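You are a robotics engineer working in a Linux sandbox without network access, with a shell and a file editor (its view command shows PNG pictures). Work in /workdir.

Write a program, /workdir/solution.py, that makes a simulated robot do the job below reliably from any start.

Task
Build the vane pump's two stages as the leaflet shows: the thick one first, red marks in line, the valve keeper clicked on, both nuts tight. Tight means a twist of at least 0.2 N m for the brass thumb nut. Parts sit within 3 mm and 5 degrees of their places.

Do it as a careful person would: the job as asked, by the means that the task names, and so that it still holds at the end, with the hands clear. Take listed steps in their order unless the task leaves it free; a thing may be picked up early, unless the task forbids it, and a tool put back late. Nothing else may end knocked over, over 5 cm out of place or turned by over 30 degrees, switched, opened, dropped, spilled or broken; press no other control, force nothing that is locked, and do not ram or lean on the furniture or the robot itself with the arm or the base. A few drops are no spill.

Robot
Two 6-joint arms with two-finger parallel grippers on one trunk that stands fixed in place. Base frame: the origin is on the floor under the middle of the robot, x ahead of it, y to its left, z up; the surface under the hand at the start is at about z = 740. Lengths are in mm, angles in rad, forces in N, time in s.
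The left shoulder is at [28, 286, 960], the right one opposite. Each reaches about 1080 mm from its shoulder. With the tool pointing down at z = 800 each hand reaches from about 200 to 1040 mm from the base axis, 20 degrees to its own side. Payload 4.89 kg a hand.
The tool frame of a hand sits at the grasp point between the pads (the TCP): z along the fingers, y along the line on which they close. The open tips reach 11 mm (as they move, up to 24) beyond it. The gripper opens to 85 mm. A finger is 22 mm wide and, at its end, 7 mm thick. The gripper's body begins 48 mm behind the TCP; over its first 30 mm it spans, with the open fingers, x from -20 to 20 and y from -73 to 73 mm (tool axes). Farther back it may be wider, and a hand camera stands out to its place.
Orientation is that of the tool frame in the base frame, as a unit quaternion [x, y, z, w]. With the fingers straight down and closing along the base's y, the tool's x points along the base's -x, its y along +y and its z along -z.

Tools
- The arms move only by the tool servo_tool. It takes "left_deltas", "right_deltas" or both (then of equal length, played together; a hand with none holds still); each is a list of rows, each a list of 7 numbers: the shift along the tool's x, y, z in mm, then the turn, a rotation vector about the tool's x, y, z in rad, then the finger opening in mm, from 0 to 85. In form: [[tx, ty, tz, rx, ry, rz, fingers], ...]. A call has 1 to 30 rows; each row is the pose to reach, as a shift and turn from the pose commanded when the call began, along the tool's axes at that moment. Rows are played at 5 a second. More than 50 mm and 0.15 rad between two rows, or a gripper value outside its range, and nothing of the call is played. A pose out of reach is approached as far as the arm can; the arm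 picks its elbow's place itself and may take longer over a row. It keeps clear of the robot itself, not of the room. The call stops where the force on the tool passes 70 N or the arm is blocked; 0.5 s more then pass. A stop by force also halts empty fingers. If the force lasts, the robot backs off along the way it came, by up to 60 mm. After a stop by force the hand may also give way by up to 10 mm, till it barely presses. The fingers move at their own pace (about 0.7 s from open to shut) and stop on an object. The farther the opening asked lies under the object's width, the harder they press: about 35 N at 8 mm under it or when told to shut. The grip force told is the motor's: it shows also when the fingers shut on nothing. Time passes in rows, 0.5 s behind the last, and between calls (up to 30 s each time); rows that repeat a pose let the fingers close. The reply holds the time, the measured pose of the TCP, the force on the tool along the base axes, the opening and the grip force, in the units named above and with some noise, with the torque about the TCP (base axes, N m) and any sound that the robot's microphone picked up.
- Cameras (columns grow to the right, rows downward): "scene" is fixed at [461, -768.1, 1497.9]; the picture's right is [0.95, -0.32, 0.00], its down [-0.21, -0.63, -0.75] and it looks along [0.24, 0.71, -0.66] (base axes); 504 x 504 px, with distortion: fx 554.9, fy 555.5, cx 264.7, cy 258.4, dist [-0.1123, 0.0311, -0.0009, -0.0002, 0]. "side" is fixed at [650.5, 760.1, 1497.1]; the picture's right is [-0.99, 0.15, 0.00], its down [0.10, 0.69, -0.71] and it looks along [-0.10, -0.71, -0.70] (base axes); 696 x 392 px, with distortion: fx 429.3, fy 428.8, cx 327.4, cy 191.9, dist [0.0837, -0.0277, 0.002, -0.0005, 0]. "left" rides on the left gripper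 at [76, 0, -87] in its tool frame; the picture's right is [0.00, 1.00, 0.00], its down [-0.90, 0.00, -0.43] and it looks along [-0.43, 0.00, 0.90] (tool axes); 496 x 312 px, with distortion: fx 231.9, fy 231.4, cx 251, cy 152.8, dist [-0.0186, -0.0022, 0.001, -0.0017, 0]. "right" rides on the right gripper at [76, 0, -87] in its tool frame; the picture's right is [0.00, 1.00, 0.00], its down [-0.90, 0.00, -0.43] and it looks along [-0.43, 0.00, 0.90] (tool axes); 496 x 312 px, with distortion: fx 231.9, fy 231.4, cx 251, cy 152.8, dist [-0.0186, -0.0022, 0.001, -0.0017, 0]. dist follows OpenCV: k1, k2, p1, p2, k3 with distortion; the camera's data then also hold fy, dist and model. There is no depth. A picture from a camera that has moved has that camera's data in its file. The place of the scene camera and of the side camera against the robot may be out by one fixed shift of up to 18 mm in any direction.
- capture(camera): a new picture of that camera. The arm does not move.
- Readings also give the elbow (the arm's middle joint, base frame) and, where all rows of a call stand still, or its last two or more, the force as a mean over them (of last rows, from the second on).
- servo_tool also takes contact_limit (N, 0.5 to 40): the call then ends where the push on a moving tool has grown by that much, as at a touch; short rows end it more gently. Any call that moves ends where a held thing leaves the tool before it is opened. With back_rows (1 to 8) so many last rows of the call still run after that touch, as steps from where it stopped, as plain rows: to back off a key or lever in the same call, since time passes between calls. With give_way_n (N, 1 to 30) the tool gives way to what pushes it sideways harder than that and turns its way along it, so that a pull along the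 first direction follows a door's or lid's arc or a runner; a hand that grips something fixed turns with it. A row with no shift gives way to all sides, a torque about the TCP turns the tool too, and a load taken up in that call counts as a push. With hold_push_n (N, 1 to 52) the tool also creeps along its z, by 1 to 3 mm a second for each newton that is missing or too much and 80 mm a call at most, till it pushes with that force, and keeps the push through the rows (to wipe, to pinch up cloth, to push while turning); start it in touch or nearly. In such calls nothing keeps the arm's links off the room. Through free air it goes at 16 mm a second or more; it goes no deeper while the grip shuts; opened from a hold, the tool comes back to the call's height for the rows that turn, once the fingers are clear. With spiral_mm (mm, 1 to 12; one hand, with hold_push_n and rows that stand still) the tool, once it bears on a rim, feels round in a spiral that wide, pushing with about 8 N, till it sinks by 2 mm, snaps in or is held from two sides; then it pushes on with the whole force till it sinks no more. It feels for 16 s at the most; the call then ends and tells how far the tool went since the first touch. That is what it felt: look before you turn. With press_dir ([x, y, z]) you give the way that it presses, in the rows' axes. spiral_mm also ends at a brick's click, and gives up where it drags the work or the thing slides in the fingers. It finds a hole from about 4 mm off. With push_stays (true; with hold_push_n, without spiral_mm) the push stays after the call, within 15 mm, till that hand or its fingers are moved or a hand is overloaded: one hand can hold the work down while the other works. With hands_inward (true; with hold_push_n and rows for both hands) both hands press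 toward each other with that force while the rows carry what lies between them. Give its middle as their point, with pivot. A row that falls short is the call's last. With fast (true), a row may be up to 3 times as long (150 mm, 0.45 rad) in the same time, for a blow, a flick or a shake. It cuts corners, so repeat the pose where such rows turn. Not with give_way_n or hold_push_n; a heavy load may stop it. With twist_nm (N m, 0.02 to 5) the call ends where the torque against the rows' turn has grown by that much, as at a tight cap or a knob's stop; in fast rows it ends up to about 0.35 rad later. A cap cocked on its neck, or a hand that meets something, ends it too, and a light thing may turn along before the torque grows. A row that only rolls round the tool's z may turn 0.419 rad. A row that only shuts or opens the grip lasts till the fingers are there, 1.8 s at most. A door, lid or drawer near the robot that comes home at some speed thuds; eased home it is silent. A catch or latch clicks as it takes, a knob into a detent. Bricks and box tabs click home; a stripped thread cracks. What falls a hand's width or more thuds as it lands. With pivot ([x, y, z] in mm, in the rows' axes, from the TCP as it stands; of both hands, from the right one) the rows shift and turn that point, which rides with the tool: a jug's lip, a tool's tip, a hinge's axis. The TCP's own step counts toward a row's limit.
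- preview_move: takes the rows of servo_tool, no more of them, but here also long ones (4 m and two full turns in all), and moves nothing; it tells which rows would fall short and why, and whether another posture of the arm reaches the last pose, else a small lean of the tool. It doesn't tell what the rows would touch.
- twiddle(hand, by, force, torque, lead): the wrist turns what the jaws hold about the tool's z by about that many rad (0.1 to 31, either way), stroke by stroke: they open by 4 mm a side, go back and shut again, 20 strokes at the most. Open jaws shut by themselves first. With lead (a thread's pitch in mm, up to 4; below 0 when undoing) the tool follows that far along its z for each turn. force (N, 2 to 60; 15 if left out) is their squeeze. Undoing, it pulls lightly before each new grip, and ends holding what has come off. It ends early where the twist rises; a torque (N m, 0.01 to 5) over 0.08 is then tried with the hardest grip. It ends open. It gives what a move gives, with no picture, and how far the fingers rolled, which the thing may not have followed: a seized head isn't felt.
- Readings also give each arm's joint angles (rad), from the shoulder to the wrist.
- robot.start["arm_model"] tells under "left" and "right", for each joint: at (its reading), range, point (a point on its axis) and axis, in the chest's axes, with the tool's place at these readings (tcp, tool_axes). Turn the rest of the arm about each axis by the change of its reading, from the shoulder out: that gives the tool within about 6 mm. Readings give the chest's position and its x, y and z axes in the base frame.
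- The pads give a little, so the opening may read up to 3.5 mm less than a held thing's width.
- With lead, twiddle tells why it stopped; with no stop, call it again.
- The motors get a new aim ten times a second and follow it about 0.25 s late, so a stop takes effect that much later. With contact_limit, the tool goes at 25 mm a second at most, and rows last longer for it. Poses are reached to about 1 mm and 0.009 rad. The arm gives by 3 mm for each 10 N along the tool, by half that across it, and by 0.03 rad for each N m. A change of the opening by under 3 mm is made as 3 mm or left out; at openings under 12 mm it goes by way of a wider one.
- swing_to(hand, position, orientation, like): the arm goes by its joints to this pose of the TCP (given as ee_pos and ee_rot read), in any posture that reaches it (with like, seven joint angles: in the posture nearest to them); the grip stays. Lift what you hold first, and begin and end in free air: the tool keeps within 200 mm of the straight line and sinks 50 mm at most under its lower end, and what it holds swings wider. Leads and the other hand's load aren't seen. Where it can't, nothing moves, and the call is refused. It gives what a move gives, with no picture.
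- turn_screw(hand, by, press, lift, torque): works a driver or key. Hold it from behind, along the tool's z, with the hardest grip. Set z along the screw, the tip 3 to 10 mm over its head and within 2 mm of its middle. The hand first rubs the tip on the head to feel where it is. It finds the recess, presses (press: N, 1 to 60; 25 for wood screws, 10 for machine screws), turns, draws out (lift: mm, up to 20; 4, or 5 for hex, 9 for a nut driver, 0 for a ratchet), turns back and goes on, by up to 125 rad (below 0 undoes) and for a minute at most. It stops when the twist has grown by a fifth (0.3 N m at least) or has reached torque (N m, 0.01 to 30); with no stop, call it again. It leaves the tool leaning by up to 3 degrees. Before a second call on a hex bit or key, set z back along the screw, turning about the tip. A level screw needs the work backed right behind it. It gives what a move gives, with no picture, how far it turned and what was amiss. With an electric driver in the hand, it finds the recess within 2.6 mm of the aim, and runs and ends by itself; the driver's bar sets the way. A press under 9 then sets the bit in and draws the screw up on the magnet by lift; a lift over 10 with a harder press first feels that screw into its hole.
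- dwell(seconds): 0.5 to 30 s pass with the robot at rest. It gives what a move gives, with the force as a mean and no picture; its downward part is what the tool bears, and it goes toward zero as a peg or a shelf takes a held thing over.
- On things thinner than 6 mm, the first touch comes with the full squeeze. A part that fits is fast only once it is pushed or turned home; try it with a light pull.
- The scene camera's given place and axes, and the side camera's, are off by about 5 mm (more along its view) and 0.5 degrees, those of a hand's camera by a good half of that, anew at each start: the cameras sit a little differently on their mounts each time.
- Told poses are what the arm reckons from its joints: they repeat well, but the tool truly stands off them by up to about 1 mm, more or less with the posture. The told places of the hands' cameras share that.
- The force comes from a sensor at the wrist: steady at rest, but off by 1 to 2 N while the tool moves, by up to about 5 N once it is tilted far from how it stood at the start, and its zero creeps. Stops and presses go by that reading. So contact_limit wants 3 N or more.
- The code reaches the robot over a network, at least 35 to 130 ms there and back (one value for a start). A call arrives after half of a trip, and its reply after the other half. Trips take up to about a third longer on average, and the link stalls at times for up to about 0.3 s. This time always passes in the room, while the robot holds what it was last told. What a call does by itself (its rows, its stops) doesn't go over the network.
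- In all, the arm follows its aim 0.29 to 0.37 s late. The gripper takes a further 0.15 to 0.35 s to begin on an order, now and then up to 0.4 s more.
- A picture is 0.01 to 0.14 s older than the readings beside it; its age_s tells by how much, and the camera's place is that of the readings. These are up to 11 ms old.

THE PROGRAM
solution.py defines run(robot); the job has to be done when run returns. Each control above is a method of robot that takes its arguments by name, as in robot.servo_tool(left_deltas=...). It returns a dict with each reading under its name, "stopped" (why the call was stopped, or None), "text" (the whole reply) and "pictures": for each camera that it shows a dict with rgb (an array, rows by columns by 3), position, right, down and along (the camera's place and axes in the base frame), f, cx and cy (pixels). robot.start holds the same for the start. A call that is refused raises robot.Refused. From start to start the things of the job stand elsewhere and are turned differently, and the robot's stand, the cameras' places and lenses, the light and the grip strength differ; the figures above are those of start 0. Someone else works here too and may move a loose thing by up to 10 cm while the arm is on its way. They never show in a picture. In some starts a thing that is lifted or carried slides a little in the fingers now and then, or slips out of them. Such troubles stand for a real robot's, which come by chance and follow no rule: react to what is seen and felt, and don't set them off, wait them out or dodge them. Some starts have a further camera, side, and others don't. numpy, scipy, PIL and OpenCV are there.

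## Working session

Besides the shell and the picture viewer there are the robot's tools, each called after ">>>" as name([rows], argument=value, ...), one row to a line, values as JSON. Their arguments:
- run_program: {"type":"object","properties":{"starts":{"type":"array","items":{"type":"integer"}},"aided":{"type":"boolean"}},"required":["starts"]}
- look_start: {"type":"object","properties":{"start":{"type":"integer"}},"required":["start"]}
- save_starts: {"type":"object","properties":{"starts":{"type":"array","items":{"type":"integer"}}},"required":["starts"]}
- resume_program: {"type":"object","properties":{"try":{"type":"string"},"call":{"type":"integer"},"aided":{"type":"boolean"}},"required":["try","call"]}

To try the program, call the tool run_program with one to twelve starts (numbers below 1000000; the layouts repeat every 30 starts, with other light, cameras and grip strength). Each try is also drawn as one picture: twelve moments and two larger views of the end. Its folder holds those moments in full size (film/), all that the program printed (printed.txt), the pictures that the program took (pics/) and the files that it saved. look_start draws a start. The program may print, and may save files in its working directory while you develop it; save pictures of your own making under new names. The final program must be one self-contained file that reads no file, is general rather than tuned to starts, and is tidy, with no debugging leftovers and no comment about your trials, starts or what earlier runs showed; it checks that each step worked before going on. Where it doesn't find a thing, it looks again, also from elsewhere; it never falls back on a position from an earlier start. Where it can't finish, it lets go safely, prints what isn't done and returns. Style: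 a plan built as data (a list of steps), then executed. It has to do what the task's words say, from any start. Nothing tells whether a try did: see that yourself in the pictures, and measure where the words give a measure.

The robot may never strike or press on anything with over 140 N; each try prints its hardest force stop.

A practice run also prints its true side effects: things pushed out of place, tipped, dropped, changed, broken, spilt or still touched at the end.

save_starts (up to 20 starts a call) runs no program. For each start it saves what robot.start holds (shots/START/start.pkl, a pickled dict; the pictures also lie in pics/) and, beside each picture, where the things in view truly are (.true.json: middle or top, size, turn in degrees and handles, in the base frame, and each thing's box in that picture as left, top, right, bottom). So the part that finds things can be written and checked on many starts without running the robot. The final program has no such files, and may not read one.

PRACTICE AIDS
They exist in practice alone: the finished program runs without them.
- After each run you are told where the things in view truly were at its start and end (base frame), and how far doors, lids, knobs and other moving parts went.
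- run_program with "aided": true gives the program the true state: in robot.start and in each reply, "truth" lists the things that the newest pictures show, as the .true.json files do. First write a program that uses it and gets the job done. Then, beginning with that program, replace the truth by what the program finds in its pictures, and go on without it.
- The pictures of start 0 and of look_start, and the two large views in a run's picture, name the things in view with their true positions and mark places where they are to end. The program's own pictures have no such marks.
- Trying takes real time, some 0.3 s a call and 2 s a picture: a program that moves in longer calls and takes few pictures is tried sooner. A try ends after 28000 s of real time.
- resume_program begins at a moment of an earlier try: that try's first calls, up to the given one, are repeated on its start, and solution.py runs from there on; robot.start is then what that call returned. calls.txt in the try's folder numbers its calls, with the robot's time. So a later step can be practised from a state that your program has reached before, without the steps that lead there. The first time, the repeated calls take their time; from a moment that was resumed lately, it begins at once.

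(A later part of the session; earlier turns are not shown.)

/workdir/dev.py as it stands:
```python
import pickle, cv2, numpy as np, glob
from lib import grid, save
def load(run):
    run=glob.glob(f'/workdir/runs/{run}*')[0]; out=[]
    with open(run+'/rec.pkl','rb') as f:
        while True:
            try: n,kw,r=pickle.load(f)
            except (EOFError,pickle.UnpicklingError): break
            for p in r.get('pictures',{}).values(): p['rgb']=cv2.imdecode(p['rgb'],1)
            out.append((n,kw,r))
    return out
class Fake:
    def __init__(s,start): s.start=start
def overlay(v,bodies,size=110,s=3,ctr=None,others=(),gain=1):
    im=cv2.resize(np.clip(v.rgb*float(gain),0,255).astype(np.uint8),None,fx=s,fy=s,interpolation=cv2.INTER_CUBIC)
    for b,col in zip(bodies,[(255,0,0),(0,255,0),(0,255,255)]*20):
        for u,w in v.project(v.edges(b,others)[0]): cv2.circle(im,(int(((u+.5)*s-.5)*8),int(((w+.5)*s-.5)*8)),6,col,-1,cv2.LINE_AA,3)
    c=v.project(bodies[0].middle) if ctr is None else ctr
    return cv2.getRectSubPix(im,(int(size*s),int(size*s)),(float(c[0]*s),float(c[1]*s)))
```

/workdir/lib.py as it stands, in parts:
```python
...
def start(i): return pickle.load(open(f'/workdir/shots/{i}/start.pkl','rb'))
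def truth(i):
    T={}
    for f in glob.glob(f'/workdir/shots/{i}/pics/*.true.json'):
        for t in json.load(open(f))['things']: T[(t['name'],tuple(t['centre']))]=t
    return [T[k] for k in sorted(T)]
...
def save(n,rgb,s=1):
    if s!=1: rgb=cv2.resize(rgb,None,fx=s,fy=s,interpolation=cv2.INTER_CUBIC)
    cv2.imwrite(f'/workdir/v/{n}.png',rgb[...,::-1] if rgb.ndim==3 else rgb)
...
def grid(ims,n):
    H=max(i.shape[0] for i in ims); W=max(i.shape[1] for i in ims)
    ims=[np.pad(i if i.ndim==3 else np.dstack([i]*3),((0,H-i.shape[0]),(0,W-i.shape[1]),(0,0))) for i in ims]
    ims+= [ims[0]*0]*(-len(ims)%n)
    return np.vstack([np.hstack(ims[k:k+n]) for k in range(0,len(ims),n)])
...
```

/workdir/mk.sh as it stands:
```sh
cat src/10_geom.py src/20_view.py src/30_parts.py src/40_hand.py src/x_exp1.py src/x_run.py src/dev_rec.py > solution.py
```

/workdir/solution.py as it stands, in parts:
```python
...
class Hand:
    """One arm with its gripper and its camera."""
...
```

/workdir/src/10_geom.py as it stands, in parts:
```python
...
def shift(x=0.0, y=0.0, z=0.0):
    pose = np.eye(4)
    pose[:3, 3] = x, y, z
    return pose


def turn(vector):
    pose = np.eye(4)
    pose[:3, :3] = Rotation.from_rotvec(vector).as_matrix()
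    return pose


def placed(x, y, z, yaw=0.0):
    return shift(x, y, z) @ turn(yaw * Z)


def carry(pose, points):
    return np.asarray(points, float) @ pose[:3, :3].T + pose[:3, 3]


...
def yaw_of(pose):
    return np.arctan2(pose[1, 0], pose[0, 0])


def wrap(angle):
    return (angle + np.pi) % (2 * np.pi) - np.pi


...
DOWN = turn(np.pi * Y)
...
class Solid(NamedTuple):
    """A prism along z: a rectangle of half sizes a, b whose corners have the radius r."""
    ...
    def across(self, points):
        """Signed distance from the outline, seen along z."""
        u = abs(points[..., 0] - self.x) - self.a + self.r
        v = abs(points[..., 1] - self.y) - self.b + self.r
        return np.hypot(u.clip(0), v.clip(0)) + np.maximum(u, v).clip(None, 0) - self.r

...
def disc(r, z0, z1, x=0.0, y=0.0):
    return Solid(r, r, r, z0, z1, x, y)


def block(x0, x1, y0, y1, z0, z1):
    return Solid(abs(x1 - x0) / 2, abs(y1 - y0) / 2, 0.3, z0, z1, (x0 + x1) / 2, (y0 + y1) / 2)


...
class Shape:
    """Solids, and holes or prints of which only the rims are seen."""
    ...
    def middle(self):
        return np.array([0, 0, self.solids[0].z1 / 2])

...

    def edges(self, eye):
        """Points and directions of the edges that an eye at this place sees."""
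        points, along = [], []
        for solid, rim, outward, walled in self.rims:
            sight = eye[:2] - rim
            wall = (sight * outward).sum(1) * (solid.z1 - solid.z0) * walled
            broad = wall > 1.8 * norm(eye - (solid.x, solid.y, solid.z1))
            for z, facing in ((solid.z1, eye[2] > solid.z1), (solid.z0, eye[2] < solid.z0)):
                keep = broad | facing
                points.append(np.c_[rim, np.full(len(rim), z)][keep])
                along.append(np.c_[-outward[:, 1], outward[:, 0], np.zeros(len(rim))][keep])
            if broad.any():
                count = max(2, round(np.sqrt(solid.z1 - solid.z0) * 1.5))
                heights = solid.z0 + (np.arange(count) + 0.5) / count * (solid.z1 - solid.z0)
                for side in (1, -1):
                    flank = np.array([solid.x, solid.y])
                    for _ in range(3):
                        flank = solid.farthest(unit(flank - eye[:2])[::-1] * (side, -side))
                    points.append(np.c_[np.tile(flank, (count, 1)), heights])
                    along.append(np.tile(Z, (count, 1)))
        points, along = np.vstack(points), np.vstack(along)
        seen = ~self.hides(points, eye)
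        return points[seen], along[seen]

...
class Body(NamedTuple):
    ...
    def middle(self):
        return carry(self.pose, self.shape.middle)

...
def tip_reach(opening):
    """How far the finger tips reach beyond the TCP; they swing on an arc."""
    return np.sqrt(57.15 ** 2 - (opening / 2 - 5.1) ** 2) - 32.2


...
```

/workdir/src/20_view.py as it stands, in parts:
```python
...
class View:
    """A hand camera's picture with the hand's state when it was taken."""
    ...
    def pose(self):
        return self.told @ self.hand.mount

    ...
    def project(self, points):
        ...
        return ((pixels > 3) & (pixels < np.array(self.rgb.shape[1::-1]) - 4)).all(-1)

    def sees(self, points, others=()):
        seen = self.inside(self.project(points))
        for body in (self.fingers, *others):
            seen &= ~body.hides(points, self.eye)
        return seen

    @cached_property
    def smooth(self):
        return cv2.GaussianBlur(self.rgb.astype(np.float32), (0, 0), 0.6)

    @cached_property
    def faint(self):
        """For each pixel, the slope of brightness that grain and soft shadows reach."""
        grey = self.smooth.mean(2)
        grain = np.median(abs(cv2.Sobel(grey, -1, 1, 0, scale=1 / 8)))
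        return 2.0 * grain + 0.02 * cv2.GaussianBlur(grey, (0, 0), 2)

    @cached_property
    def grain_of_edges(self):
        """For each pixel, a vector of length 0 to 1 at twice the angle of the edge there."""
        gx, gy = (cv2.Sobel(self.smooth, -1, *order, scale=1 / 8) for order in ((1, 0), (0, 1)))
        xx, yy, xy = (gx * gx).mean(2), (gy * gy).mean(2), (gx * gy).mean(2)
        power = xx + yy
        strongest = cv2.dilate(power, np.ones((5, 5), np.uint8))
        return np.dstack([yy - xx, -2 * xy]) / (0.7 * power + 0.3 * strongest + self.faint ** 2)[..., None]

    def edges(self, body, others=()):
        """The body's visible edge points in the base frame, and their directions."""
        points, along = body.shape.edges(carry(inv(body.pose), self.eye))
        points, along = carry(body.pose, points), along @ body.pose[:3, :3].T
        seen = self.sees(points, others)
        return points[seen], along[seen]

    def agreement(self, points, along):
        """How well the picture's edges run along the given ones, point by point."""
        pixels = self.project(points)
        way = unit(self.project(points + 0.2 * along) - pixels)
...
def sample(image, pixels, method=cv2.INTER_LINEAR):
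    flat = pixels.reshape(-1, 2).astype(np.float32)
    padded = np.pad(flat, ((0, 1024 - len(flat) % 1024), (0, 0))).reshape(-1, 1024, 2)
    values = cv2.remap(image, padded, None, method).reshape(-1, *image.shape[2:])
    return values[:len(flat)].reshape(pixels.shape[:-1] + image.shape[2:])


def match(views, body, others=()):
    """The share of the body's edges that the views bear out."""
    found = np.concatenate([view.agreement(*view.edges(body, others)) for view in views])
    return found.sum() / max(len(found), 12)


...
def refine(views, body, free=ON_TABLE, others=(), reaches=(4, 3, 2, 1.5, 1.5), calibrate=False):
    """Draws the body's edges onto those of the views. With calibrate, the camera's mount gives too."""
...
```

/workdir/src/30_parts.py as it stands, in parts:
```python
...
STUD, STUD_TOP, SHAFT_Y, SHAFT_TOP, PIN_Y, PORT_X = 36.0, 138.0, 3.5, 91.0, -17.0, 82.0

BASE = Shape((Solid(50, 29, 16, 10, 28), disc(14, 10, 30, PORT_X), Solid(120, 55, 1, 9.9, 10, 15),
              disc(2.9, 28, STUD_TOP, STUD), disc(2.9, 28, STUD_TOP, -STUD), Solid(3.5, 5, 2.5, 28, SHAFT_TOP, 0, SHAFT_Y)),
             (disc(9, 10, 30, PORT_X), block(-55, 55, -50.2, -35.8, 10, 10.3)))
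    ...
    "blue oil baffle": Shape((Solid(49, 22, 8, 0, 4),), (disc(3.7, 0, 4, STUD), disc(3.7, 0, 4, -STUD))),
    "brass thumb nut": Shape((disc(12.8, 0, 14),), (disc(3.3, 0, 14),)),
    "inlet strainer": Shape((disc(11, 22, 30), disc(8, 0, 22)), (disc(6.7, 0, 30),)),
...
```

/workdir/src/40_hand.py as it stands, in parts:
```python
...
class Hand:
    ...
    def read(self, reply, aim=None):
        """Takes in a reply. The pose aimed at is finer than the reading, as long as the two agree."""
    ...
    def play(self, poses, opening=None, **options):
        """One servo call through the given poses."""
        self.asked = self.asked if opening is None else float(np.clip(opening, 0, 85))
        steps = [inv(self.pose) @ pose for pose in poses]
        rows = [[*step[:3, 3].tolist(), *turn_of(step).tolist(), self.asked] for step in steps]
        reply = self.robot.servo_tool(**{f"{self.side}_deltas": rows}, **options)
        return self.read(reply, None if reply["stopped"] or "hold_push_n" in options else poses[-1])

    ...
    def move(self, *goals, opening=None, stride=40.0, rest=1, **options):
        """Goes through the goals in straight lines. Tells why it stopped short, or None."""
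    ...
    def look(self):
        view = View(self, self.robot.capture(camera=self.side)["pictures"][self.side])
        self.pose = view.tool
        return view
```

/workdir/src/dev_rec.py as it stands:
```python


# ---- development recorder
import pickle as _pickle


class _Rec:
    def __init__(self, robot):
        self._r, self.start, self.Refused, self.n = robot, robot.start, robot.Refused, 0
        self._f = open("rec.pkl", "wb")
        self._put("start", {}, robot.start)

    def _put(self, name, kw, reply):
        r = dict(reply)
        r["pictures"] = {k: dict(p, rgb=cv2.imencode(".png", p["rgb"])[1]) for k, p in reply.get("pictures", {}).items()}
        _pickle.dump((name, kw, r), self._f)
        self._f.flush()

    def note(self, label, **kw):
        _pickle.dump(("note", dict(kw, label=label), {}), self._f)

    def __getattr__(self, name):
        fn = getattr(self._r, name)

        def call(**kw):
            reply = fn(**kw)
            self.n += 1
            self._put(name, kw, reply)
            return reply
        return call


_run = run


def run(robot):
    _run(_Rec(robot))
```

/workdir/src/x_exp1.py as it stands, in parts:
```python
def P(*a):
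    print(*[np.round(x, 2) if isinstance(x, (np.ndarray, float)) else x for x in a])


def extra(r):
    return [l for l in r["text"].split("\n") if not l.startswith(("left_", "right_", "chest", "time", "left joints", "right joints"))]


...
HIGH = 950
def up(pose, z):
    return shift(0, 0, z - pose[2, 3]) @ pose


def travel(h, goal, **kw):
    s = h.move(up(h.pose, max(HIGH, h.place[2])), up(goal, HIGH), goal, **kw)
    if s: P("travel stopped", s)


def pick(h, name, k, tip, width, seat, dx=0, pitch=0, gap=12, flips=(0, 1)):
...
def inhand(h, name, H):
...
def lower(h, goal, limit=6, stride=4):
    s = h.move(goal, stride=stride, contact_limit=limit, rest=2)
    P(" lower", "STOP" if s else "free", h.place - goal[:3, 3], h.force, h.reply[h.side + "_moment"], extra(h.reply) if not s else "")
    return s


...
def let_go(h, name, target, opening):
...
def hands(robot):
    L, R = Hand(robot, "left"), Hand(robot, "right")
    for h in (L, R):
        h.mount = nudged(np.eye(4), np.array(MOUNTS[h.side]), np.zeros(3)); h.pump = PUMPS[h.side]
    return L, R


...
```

>>> resume_program(try="012_start0", call=284, aided=true)

```text
start 0: the program ran to its end; ended at 668 s after 16 calls; force stops 0; side effects: none; picture: runs/013_start0/film.png
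truly, at the start (base frame, mm): thick stator middle [794.0, 77.0, 753.0], turned 89.0 degrees; thick rotor middle [742.0, 375.0, 753.0], turned -115.0 degrees; long vane middle [483.0, -172.0, 761.0], turned -73.0 degrees; long vane middle [495.0, -210.0, 761.0], turned -73.0 degrees; thin stator middle [489.0, 97.0, 749.0], turned 104.0 degrees; thin rotor middle [610.0, 193.0, 749.0], turned -106.0 degrees; short vane middle [609.0, -363.0, 749.0], turned -20.0 degrees; short vane middle [676.0, -195.0, 749.0], turned 0.0 degrees; black middle plate middle [712.0, 251.0, 745.0], turned 8.0 degrees; silver end plate middle [527.0, 326.0, 755.0], turned 4.0 degrees; exhaust valve middle [487.0, 0.0, 745.0], turned 132.0 degrees; inlet strainer middle [808.0, -395.0, 755.0], turned 89.0 degrees; blue oil baffle middle [753.0, -270.0, 756.0], turned -108.0 degrees; spacer sleeve middle [578.0, 56.0, 753.0], turned -20.0 degrees; spacer sleeve middle [666.0, -376.0, 753.0], turned 99.0 degrees; valve keeper middle [610.0, -221.0, 746.0], turned 62.0 degrees
truly, at the end (base frame, mm): thick stator middle [670.0, 20.0, 781.0], turned -89.0 degrees; thin stator middle [670.0, 19.0, 813.0], turned -90.0 degrees; thin rotor middle [526.0, 194.0, 749.0], turned -103.0 degrees; black middle plate middle [670.0, 20.0, 799.0], turned -91.0 degrees; silver end plate middle [671.0, 20.0, 837.0], turned -90.0 degrees; exhaust valve middle [655.0, 21.0, 839.0], turned 42.0 degrees; inlet strainer middle [808.0, -395.0, 755.0], turned 89.0 degrees; blue oil baffle middle [753.0, -270.0, 756.0], turned -108.0 degrees; spacer sleeve middle [670.0, -16.0, 847.0], turned -112.0 degrees; spacer sleeve middle [670.0, 56.0, 847.0], turned 12.0 degrees; valve keeper middle [654.0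, 21.0, 853.0], turned -20.0 degrees; brass thumb nut middle [744.0, -176.0, 748.0], turned 31.0 degrees; brass thumb nut middle [670.0, -16.0, 872.0], turned 122.0 degrees; pump leaflet middle [958.0, -39.0, 873.0], turned -86.0 degrees; baffle rest middle [753.0, -270.0, 747.0], turned -108.0 degrees; vane block middle [501.0, -230.0, 747.0], turned -73.0 degrees
[([744.0, -176.0, 748.0], 31.0, [740.0, 756.0]), ([670.0, -16.0, 878.0], 118.0, [870.0, 886.0])] [669.96 -13.67 897.12]
29.7 ['fingers rolled: 6.283', 'strokes: 3'] 38.8 [ 0.23 -0.13 -0.69] [-0.01, 0.02, 0.01] -1.96
[([744.0, -176.0, 748.0], 31.0, [740.0, 756.0]), ([670.0, -16.0, 877.0], 126.0, [869.0, 885.0])] [670.04 -15.58 896.43]
53.6 ['fingers rolled: 12.566', 'strokes: 5'] 37.6 [0.53 0.18 0.52] [-0.04, 0.09, 0.01] -1.94
[([744.0, -176.0, 748.0], 31.0, [740.0, 756.0]), ([670.0, -16.0, 875.0], 127.0, [867.0, 883.0])] [670.46 -15.88 893.1 ]
65.2 ['fingers rolled: 16.406', 'strokes: 6'] 37.6 [0.23 0.33 0.06] [-0.02, 0.01, 0.0] -2.64
[([744.0, -176.0, 748.0], 31.0, [740.0, 756.0]), ([670.0, -16.0, 872.0], -93.0, [864.0, 880.0])] [670.18 -15.4  889.59]
26.0 ['fingers rolled: 2.269', 'strokes: 3', 'stopped: the twist at the wrist rose to the torque asked for'] 37.6 [-0.1   0.4  -0.41] [-0.04, -0.04, 0.01] -1.21
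[([744.0, -176.0, 748.0], 31.0, [740.0, 756.0]), ([670.0, -16.0, 872.0], 122.0, [864.0, 880.0])] [669.78 -15.61 889.47]
```

```bash
cd /workdir; python -c "
import cv2
im=cv2.imread('runs/013_start0/film.png'); cv2.imwrite('v/a.png',im[600:])"; cat runs/013_start0/calls.txt | tail -16 | tr '\n' ';'
```

```text
285 486.6 s capture;286 488.5 s servo_tool;287 488.6 s capture;288 489.6 s servo_tool;289 519.3 s twiddle;290 519.4 s capture;291 520.4 s servo_tool;292 574.0 s twiddle;293 574.1 s capture;294 575.1 s servo_tool;295 640.3 s twiddle;296 640.4 s capture;297 641.4 s servo_tool;298 667.4 s twiddle;299 667.5 s capture;300 668.5 s servo_tool;
```

View /workdir/v/a.png

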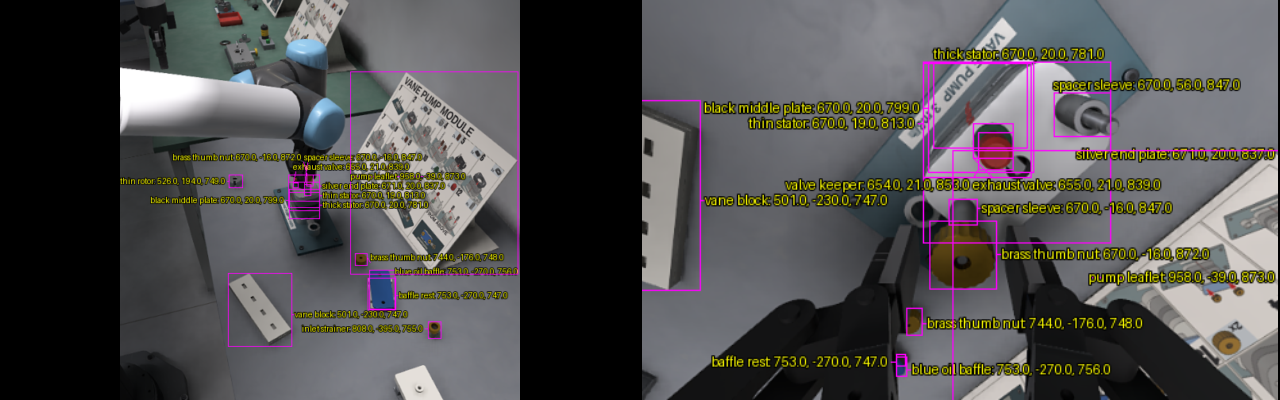

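```bash
cd /workdir; cat > src/x_run.py <<'E'


def show(h, word):
    h.look()
    h.play([h.pose])
    P([(t["centre"], t["yaw"], t["foot_top_z"]) for t in h.reply.get("truth", []) if word in t["name"]], h.place)


def run(robot):
    L, R = hands(robot)
    h = R
    h.look()
    r = h.read(robot.twiddle(hand="right", by=3, lead=1.0, torque=0.3))
    P(extra(r))
    h.asked = h.opening
    h.move(up(h.pose, HIGH))
    def at(z): return h.pump @ placed(0, -17, z + tip_reach(0), np.pi) @ DOWN
    travel(h, at(135), opening=0)
    show(h, "keeper")
    P(h.move(at(115), stride=3, contact_limit=4), h.force, extra(h.reply))
    show(h, "keeper")
    for f in (10, 14, 18, 22, 26, 30, 35):
        h.play([h.pose] * 5, hold_push_n=f); P(f, h.force, extra(h.reply), h.place); show(h, "keeper")
    h.move(at(150))
    P(extra(h.reply))
    show(h, "keeper")
    H = pick(h, "inlet strainer", 0, 23.5, 22, placed(82, 0, 10), flips=(1,))
    goal = h.pump @ placed(82, 0, 10) @ inv(H)
    travel(h, shift(0, 0, 60) @ goal)
    H = inhand(h, "inlet strainer", H)
    goal = h.pump @ placed(82, 0, 10) @ inv(H)
    h.move(shift(0, 0, 23) @ goal)
    lower(h, shift(0, 0, -5) @ goal)
    show(h, "strainer")
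    let_go(h, "inlet strainer", h.pump, 32)
E
sh mk.sh
```

```text
(no output)
```

>>> resume_program(try="013_start0", call=300, aided=true)

```text
start 0: the program ran to its end; ended at 756 s after 55 calls; force stops 0; side effects: none; picture: runs/014_start0/film.png
truly, at the start (base frame, mm): thick stator middle [794.0, 77.0, 753.0], turned 89.0 degrees; thick rotor middle [742.0, 375.0, 753.0], turned -115.0 degrees; long vane middle [483.0, -172.0, 761.0], turned -73.0 degrees; long vane middle [495.0, -210.0, 761.0], turned -73.0 degrees; thin stator middle [489.0, 97.0, 749.0], turned 104.0 degrees; thin rotor middle [610.0, 193.0, 749.0], turned -106.0 degrees; short vane middle [609.0, -363.0, 749.0], turned -20.0 degrees; short vane middle [676.0, -195.0, 749.0], turned 0.0 degrees; black middle plate middle [712.0, 251.0, 745.0], turned 8.0 degrees; silver end plate middle [527.0, 326.0, 755.0], turned 4.0 degrees; exhaust valve middle [487.0, 0.0, 745.0], turned 132.0 degrees; inlet strainer middle [808.0, -395.0, 755.0], turned 89.0 degrees; blue oil baffle middle [753.0, -270.0, 756.0], turned -108.0 degrees; spacer sleeve middle [578.0, 56.0, 753.0], turned -20.0 degrees; spacer sleeve middle [666.0, -376.0, 753.0], turned 99.0 degrees; valve keeper middle [610.0, -221.0, 746.0], turned 62.0 degrees
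truly, at the end (base frame, mm): thick stator middle [670.0, 20.0, 781.0], turned -89.0 degrees; thin stator middle [670.0, 19.0, 813.0], turned -90.0 degrees; thin rotor middle [526.0, 194.0, 749.0], turned -103.0 degrees; black middle plate middle [670.0, 20.0, 799.0], turned -91.0 degrees; silver end plate middle [671.0, 20.0, 837.0], turned -90.0 degrees; exhaust valve middle [655.0, 21.0, 839.0], turned 42.0 degrees; inlet strainer middle [670.0, -62.0, 765.0], turned -2.0 degrees; blue oil baffle middle [753.0, -270.0, 756.0], turned -108.0 degrees; spacer sleeve middle [670.0, -16.0, 847.0], turned -112.0 degrees; spacer sleeve middle [670.0, 56.0, 847.0], turned 12.0 degrees; valve keeper middle [655.0, 20.0, 851.0], turned -20.0 degrees; brass thumb nut middle [744.0, -176.0, 748.0], turned 31.0 degrees; brass thumb nut middle [670.0, -16.0, 872.0], turned 118.0 degrees; baffle rest middle [753.0, -270.0, 747.0], turned -108.0 degrees; vane block middle [501.0, -230.0, 747.0], turned -73.0 degrees; pump leaflet middle [958.0, -39.0, 873.0], turned -86.0 degrees
['fingers rolled: 0.122', 'strokes: 2', 'stopped: the twist at the wrist rose to the torque asked for']
[([654.0, 21.0, 853.0], -20.0, [847.0, 859.0])] [653.01  20.36 900.32]
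stopped in row 8 (right hand): the force on the tool changed by as much as was asked; the commanded pose now lies on the row's line, as far along as the tool got [0.2 0.6 1.1] ["stopped in row 8 (right hand): the force on the tool changed by as much as was asked; the commanded pose now lies on the row's line, as far along as the tool got"]
[([654.0, 21.0, 853.0], -20.0, [847.0, 859.0])] [653.29  20.78 882.77]
10 [-1.48 -0.65  9.15] [] [653.3  21.9 882.1]
[([655.0, 21.0, 852.0], -20.0, [846.0, 858.0])] [653.42  20.7  882.6 ]
14 [-2.37 -1.38 13.39] [] [653.5  21.9 882. ]
[([655.0, 21.0, 852.0], -20.0, [846.0, 858.0])] [653.55  20.69 882.49]
18 [-3.36 -1.95 17.22] [] [653.5  21.8 881.9]
[([655.0, 21.0, 852.0], -20.0, [846.0, 858.0])] [653.61  20.69 882.39]
22 [-4.23 -2.44 21.18] [] [653.9  21.5 881.7]
[([655.0, 21.0, 852.0], -20.0, [846.0, 858.0])] [653.78  20.7  882.2 ]
26 [-4.58 -3.01 24.41] ['heard: snap'] [653.6  21.6 880.5]
[([655.0, 21.0, 851.0], -20.0, [845.0, 858.0])] [653.67  20.4  881.3 ]
30 [-6.23 -3.51 29.33] [] [653.6  21.6 880.5]
[([655.0, 21.0, 851.0], -20.0, [845.0, 858.0])] [653.73  20.41 881.2 ]
35 [-7.29 -4.14 33.77] [] [653.7  21.6 880.4]
[([655.0, 21.0, 851.0], -20.0, [845.0, 858.0])] [653.69  20.51 881.21]
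[]
[([655.0, 20.0, 851.0], -20.0, [845.0, 857.0])] [652.59  21.11 897.32]
inlet strainer seen [ 808.07 -395.1   740.67] 0.0 match 0.7
 again [-0.06 -0.07 -0.02] match 0.71
 grip 22.0 34.3 [ 0.62  0.8  -0.12]
 lift None 22.0 [ 0.1  0.  -1.4]
 in hand [-1.23  0.   48.04] -> [-1.63  0.37 48.28] [ 0.   -0.36  0.  ] match 0.78
 in hand [-1.63  0.37 48.28] -> [-1.93  0.48 48.33] [-0.   -0.52  0.  ] match 0.59
 lower STOP [-0.13  0.94  4.69] [1.3 0.7 1.1] [-0.06, 0.11, 0.03] 
[([670.0, -62.0, 765.0], -2.0, [750.0, 780.0])] [669.9  -61.73 799.1 ]
 open 31.5 [0.98 0.74 0.33] []
   truth [670.0, -62.0, 765.0] -2.0 0 [750.0, 780.0]
 call 55
```

```bash
cd /workdir; python - <<'E'
from dev import *
from lib import *
R=load('014')
seen=set()
for n,kw,r in R:
    for t in r.get('truth',[]):
        if t['name'] in('pump leaflet','baffle rest','vane block') and t['name'] not in seen: print(t); seen.add(t['name'])
ims=[]
for i in (3,11,17,24):
    st=start(i); ims+=[st['pictures']['right']['rgb'],st['pictures']['left']['rgb']]
save('a',grid(ims,2))
P=np.array([start(i)['left_ee_pos']+start(i)['right_ee_pos'] for i in range(30)]); print(P.min(0),P.max(0))
E
```

```text
{'name': 'pump leaflet', 'centre': [958.0, -39.0, 873.0], 'size': [420.0, 193.0, 265.0], 'yaw': -86.0, 'tilt': 0, 'foot_top_z': [740.0, 1005.0]}
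{'name': 'baffle rest', 'centre': [753.0, -270.0, 747.0], 'size': [80.0, 50.0, 14.0], 'yaw': -108.0, 'tilt': 0, 'foot_top_z': [740.0, 754.0]}
{'name': 'vane block', 'centre': [501.0, -230.0, 747.0], 'size': [170.0, 50.0, 14.0], 'yaw': -73.0, 'tilt': 0, 'foot_top_z': [740.0, 754.0]}
[ 487.5  130.3 1044.4  490.7 -385.3 1042.4] [ 697.3  503.  1144.2  639.8  -26.9 1146.8]
```

View /workdir/v/a.png

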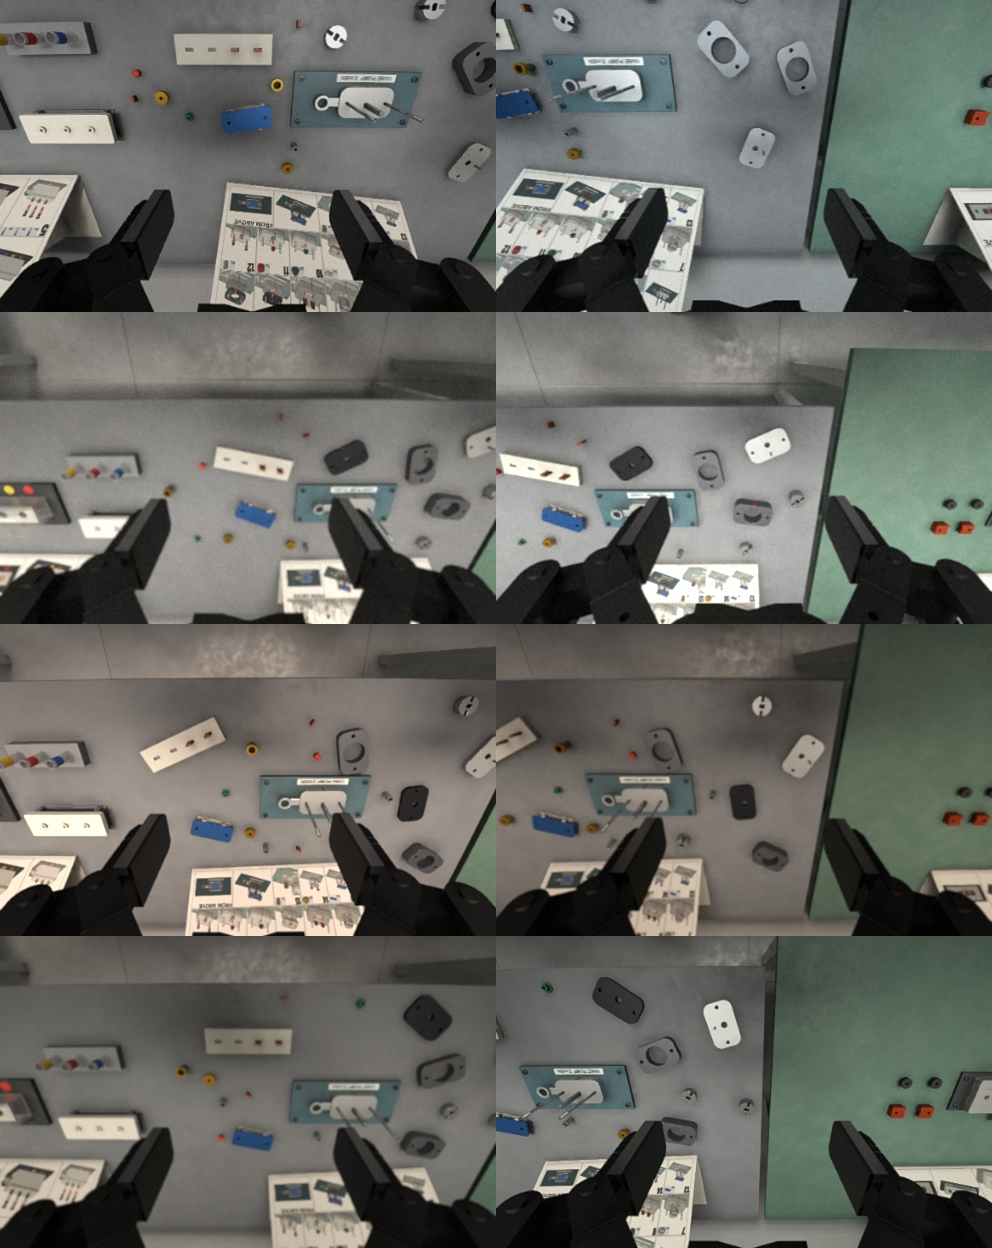

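```bash
cd /workdir; python - <<'E'
s=open('src/20_view.py').read()
s=s.replace('''    def edges(self, body, others=()):''','''    @cached_property
    def open_sight(self):
        """For each pixel, 1 where the fingers leave the sight free."""
        free = np.pad(np.ones(np.array(self.rgb.shape[:2]) - 4, np.float32), 2)
        for solid in self.fingers.shape.solids:
            corners = self.project(carry(self.tool, solid.corners())).astype(np.int32)
            cv2.fillConvexPoly(free, cv2.convexHull(corners), 0)
        return cv2.erode(free, np.ones((9, 9), np.uint8), borderValue=1)

    @cached_property
    def tint(self):
        """For each pixel, its hue as a vector, and its brightness; both against the grey table."""
        def against(grey):
            red, green, blue = np.moveaxis(self.smooth / grey, 2, 0)
            bright = (red + green + blue) / 3
            return np.dstack([np.dstack([red - (green + blue) / 2, 0.87 * (green - blue)]) / (bright + 0.15)[..., None], bright])

        grey = np.float32([128, 128, 128])
        for limit in (0.25, 0.12, 0.08):
            grey = np.median(self.smooth[(norm(against(grey)[..., :2], axis=2) < limit) & (self.open_sight > 0)], axis=0)
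        return against(grey)

    def edges(self, body, others=()):''')
s+='''

# ---------------------------------------------------------------- searching the table

def likeness(tint, colour):
    """From 0 to 1, how well tints suit a colour: a hue in degrees with its least strength, or a grey."""
    strength = norm(tint[..., :2], axis=-1)
    if colour.hue is None:
        plain = (2 - strength / 0.14).clip(0, 1)
        return plain * (1 - np.maximum(colour.darkest - tint[..., 2], tint[..., 2] - colour.brightest) / 0.3).clip(0, 1)
    off = abs(wrap(np.arctan2(tint[..., 1], tint[..., 0]) - np.radians(colour.hue)))
    return (strength / colour.strength * 1.5 - 0.5).clip(0, 1) * (2 - off / 0.25).clip(0, 1)


def from_above(views, grid, colour):
    """The views laid onto a level grid of points: two layers for the edges' run and one for the colour."""
    total, weight = np.zeros((*grid.shape[:2], 3), np.float32), np.full(grid.shape[:2], 1e-9, np.float32)
    for view in views:
        pixels = view.project(grid)
        (du, dv), (eu, ev) = (np.moveaxis(np.gradient(pixels, axis=axis), 2, 0) for axis in (0, 1))
        trust = sample(view.open_sight, pixels) * abs(du * ev - dv * eu)
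        run = sample(view.grain_of_edges, pixels)
        angle = np.arctan2(run[..., 1], run[..., 0]) / 2
        angle = 2 * np.arctan2(du * np.sin(angle) - dv * np.cos(angle), ev * np.cos(angle) - eu * np.sin(angle))
        length = norm(run, axis=2)
        layers = length * np.cos(angle), length * np.sin(angle), sample(likeness(view.tint, colour), pixels)
        total += np.dstack(layers) * trust[..., None]
        weight += trust
    return cv2.GaussianBlur(total / weight[..., None], (0, 0), 0.7)


@cache
def stencil(kind, yaw, step):
    """What from_above shows of a part's top face."""
    shape, half = kind.shape, int(kind.shape.radius / step) + 5
    layers = np.zeros((2 * half + 1, 2 * half + 1, 3), np.float32)
    rims = [rim for rim in shape.rims if abs(rim[0].z1 - shape.solids[0].z1) < 1]
    axes = turn(yaw * Z)[:2, :2]
    points, outward = (np.vstack([rim[k] for rim in rims]) @ axes.T for k in (1, 2))
    angle = 2 * np.arctan2(outward[:, 1], outward[:, 0])
    cells = np.round(points / step).astype(int) + half
    np.add.at(layers, tuple(cells.T), np.c_[-np.cos(angle), -np.sin(angle), 0 * angle] / len(angle))
    grid = np.dstack(np.mgrid[-half:half + 1, -half:half + 1]) * step @ axes
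    face, around = shape.on_top(grid), abs(shape.solids[0].across(grid) - 3.5 * step) < step
    layers[..., 2] = 0.4 * (face / face.sum() - around / around.sum() * 0.5 * (kind.colour.hue is not None))
    return layers


def search(views, kind, floor, middle, span, count):
    """The likeliest places of a part on a level floor, within span of the middle."""
    radius = kind.shape.radius
    step = float(np.clip(radius / 25, 1, 4))
    margin = stencil(kind, 0.0, step).shape[0] // 2
    axes = [centre + step * np.arange(-int(wide / step) - margin, int(wide / step) + margin + 1)
            for centre, wide in zip(middle, np.broadcast_to(span, 2))]
    grid = np.stack(np.meshgrid(*axes, floor + kind.shape.solids[0].z1, indexing="ij"), -1)[:, :, 0]
    layers = from_above(views, grid, kind.colour)
    yaws = np.linspace(0, kind.period, int(kind.period * radius / step / 1.7) + 1, endpoint=False)
    best = best_yaw = -1
    for yaw in yaws:
        score = cv2.matchTemplate(layers, stencil(kind, yaw, step), cv2.TM_CCORR)
        best, best_yaw = np.maximum(best, score), np.where(score > best, yaw, best_yaw)
    peaks = np.argwhere(best == ndimage.maximum_filter(best, int(min(radius, 20) / step) * 2 + 1))
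    peaks = peaks[np.argsort(-best[tuple(peaks.T)])[:count]]
    return [Body(kind.shape, placed(*grid[row + margin, column + margin, :2], floor, best_yaw[row, column]))
            for row, column in peaks]
'''
open('src/20_view.py','w').write(s)
s=open('src/10_geom.py').read()
s=s.replace('''    def edges(self, eye):''','''    def on_top(self, points):
        """Which of the points, seen along z, lie on the first solid's top face."""
        first = self.solids[0]
        taken = [solid.across(points) < 0 for solid in self.solids + self.holes + self.notches
                 if solid != first and solid.z1 >= first.z1]
        return (first.across(points) < 0) & ~np.any(taken, axis=0)

    def edges(self, eye):''')
open('src/10_geom.py','w').write(s)
s=open('src/30_parts.py').read()
s=s.replace("BASE = Shape((Solid(50, 29, 16, 10, 28), disc(14, 10, 30, PORT_X), Solid(120, 55, 1, 9.9, 10, 15),","BASE = Shape((Solid(120, 55, 1, 9.9, 10, 15), Solid(50, 29, 16, 10, 28), disc(14, 10, 30, PORT_X),")
s=s.replace("disc(12.8, 0, 14),), (disc(3.3, 0, 14),)","disc(12.8, 0, 16),), (disc(3.3, 0, 16),)")
s+='''

class Colour(NamedTuple):
    hue: float = None
    strength: float = 0.0
    darkest: float = 0.0
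    brightest: float = 9.0


class Kind(NamedTuple):
    name: str
    shape: Shape
    colour: Colour
    period: float = 0.0


PUMP = Kind("pump base", BASE, Colour(190, 0.25), 2 * np.pi)
MARGIN = Kind("leaflet", Shape((block(-210, 210, -5, 5, 0, 3),)), Colour(darkest=1.5), np.pi)
'''
open('src/30_parts.py','w').write(s)
E
sh mk.sh; cat > t4.py <<'E'
import solution as S, numpy as np, time
from lib import *
from dev import *
np.set_printoptions(precision=2,suppress=True,linewidth=150)
ims=[]
for i in range(30):
    st=start(i); t=time.time()
    V=[S.View(S.Hand(Fake(st),s),st['pictures'][s]) for s in ('left','right')]
    C=S.search(V,S.PUMP,740,(650,0),(350,450),3)
    C=[S.refine(V,b) for b in C]; m=[S.match(V,b) for b in C]; b=C[int(np.argmax(m))]
    Lf=S.search(V,S.MARGIN,740,S.carry(b.pose,[0,190,0])[:2],(90,150),1)[0]
    rel=np.linalg.inv(b.pose)@Lf.pose
    print(i,b.pose[:2,3].round(),np.degrees(S.yaw_of(b.pose)).round(1),np.round(m,2),rel[:2,3].round(),np.degrees(S.wrap(2*S.yaw_of(rel))/2).round(),round(time.time()-t,1))
    if i%2==0: ims.append(overlay(V[1],[b,Lf],330,1,ctr=np.array([330,160]))[10:-40])
save('a',grid(ims,5))
E
python t4.py
```

```text
0 [669.  19.] -90.0 [0.46 0.14 0.09] [ 64. 202.] 4.0 1.9
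1 [668.  14.] -90.0 [0.37 0.14 0.05] [ 16. 222.] -9.0 1.6
2 [718. 114.] -89.8 [0.54 0.17 0.12] [-16. 214.] -8.0 1.4
3 [620.  68.] -90.0 [0.54 0.15 0.12] [ 68. 222.] -7.0 1.4
4 [617. 119.] -89.8 [0.57 0.19 0.08] [-24. 210.] -0.0 1.5
5 [573.  18.] -90.0 [0.46 0.13 0.11] [-52. 218.] -11.0 1.5
6 [624.  67.] -90.2 [0.3  0.15 0.17] [-68. 218.] -2.0 1.3
7 [672.  22.] -90.0 [0.55 0.15 0.13] [-16. 214.] 4.0 1.2
8 [666.  20.] -89.5 [0.44 0.15 0.19] [ 48. 186.] -2.0 1.3
9 [672.  20.] -90.5 [0.55 0.17 0.1 ] [ 64. 203.] -1.0 1.2
10 [771.  66.] -90.0 [0.52 0.11 0.14] [ 56. 210.] 9.0 1.2
11 [765.  16.] -90.2 [0.42 0.14 0.14] [-52. 198.] 0.0 1.2
12 [571.  69.] -89.6 [0.54 0.18 0.03] [-52. 206.] -2.0 1.4
13 [772. 121.] -89.7 [0.56 0.19 0.09] [ 84. 218.] 9.0 1.3
14 [721. 168.] -90.5 [0.42 0.1  0.16] [-116.  197.] -3.0 1.3
15 [565. 121.] -89.9 [0.56 0.07 0.04] [ 44. 218.] 5.0 1.4
16 [670.  68.] -90.5 [0.26 0.16 0.15] [-24. 178.] -7.0 1.3
17 [720. -33.] -89.9 [0.5  0.17 0.15] [108. 218.] 4.0 1.2
18 [671.  19.] -90.0 [0.55 0.08 0.14] [132. 198.] 0.0 1.4
19 [615.  68.] -90.4 [0.59 0.21 0.07] [ 48. 186.] -1.0 1.4
20 [622.  22.] -89.5 [0.54 0.09 0.09] [ -4. 206.] -4.0 1.3
21 [769.  19.] -90.2 [0.46 0.16 0.1 ] [ 24. 190.] -2.0 1.4
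22 [570.  18.] -90.2 [0.41 0.16 0.06] [ 32. 198.] -3.0 1.5
23 [617. 123.] -89.5 [0.53 0.18 0.14] [ 20. 222.] 5.0 1.3
24 [716.  72.] -89.9 [0.46 0.17 0.19] [-28. 222.] 4.0 1.3
25 [568.  75.] -89.7 [0.55 0.12 0.06] [ 12. 226.] 3.0 1.3
26 [662.  21.] -89.7 [0.31 0.08 0.06] [  0. 222.] -11.0 1.3
27 [569. 116.] -90.2 [0.55 0.17 0.11] [-20. 214.] 6.0 1.4
28 [618.  20.] -89.7 [0.4  0.16 0.12] [124. 185.] 2.0 1.4
29 [669. 116.] -90.0 [0.56 0.16 0.1 ] [128. 210.] 9.0 1.4
```

View /workdir/v/a.png

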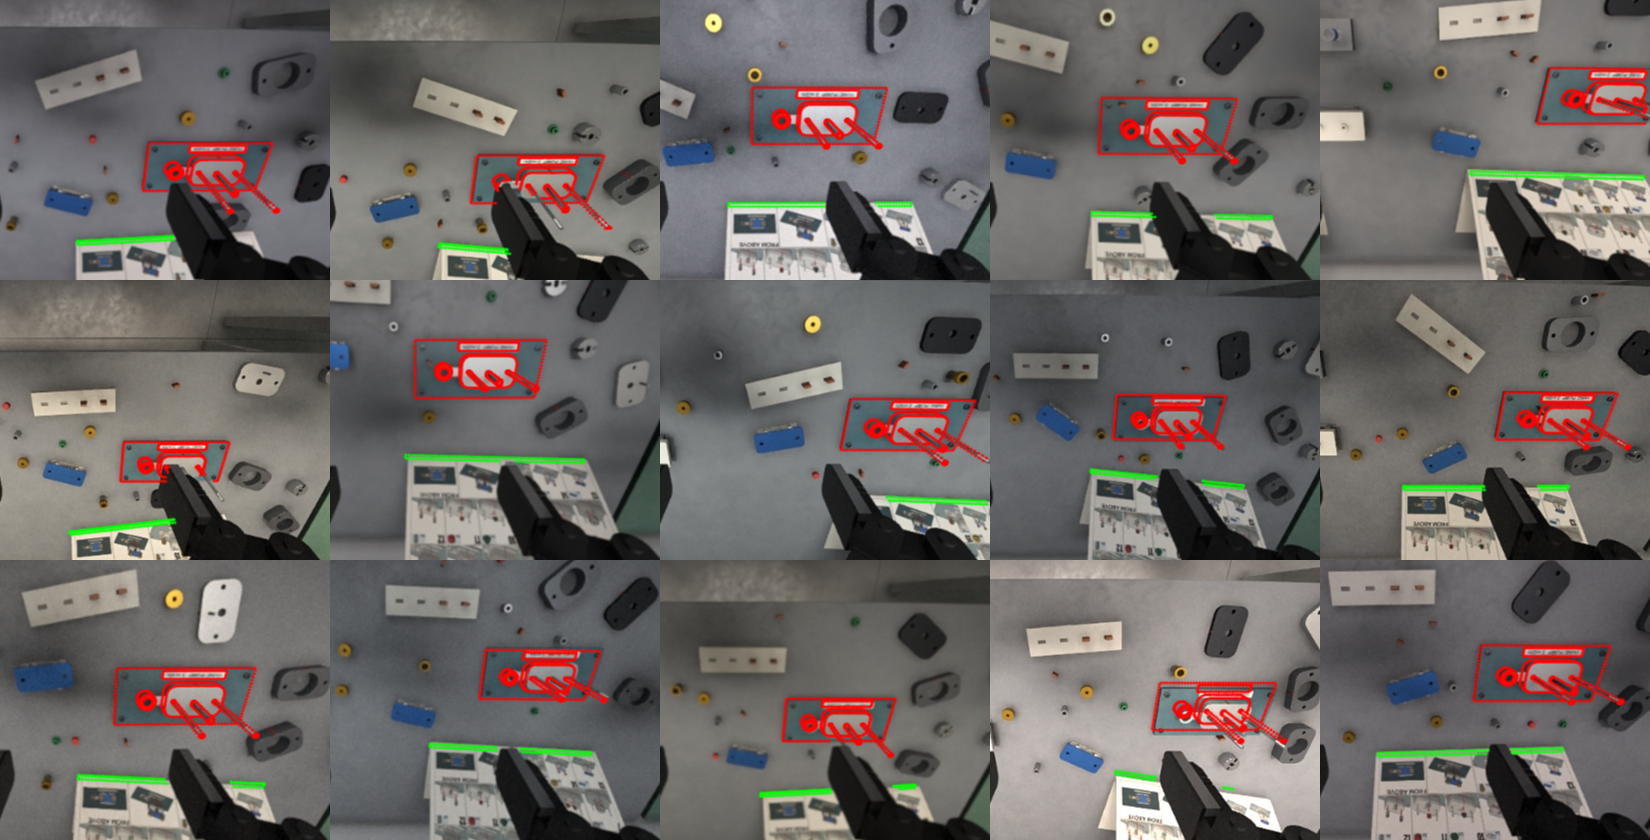

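```bash
cd /workdir; cat > t5.py <<'E'
import numpy as np
from lib import *
PX=[669,668,718,620,617,573,624,672,666,672,771,765,571,772,721,565,670,720,671,615,622,769,570,617,716,568,662,569,618,669]
PY=[19,14,114,68,119,18,67,22,20,20,66,16,69,121,168,121,68,-33,19,68,22,19,18,123,72,75,21,116,20,116]
PUMP=[(round((x-20)/50)*50+20,round((y-20)/50)*50+20) for x,y in zip(PX,PY)]
if __name__=='__main__':
    A=np.array([np.array(t['centre'][:2])-PUMP[i] for i in range(30) for t in truth(i)])
    print(A.min(0),A.max(0))
    H,_,_=np.histogram2d(A[:,0],A[:,1],[np.arange(-300,301,50),np.arange(-550,451,50)]); print(H.astype(int))
    print(start(0)['arm_model']['left']['range'])
E
python t5.py
```

```text
[-234. -495.] [221. 395.]
[[ 0  0  0  0  0  0  0  0  0  0  0  0  0  0  0  0  0  0  0  0]
 [ 0  0  0  0  1  2  3  3  3  1  4  1  3  0  0  0  2  0  0  0]
 [ 0  0  0  1  3  1  6  8  6  4 12  2  6  4  3  6  3  7  0  0]
 [ 0  0  3  5  0  5 19  8  6  9  5  7  9  5  3  4  2  8  2  0]
 [ 0  0  2  4  5  4  8  5  3  5  3  4  0  1  5  3  2  5  0  0]
 [ 0  2  8  4  6  7  5  4  2  3  0  0  0  1  7  0  3  4  2  0]
 [ 0  0  0  4  1  8  4  8  0  0  0  0  0  1  3  7  2  6  2  0]
 [ 0  0  0  1  3  9  4  3  4  5  1  2  1  1  7  3  0  6  1  0]
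 [ 0  0  1  4  0  4  2  4  3  6  6  4  6  5  2  5  3  2  1  0]
 [ 0  0  0  1  0  1  0  0  2  0  1  0  1  0  0  0  2  4  0  0]
 [ 0  0  0  0  0  1  0  0  0  0  0  0  0  0  0  0  0  0  0  0]
 [ 0  0  0  0  0  0  0  0  0  0  0  0  0  0  0  0  0  0  0  0]]
[[-2.96706, 2.96706], [-1.65806, 1.95477], [0.0, 0.0], [0.03491, 2.86234], [-1.15192, 4.76475], [-2.96706, 2.96706], [-3.05433, 3.05433]]
```

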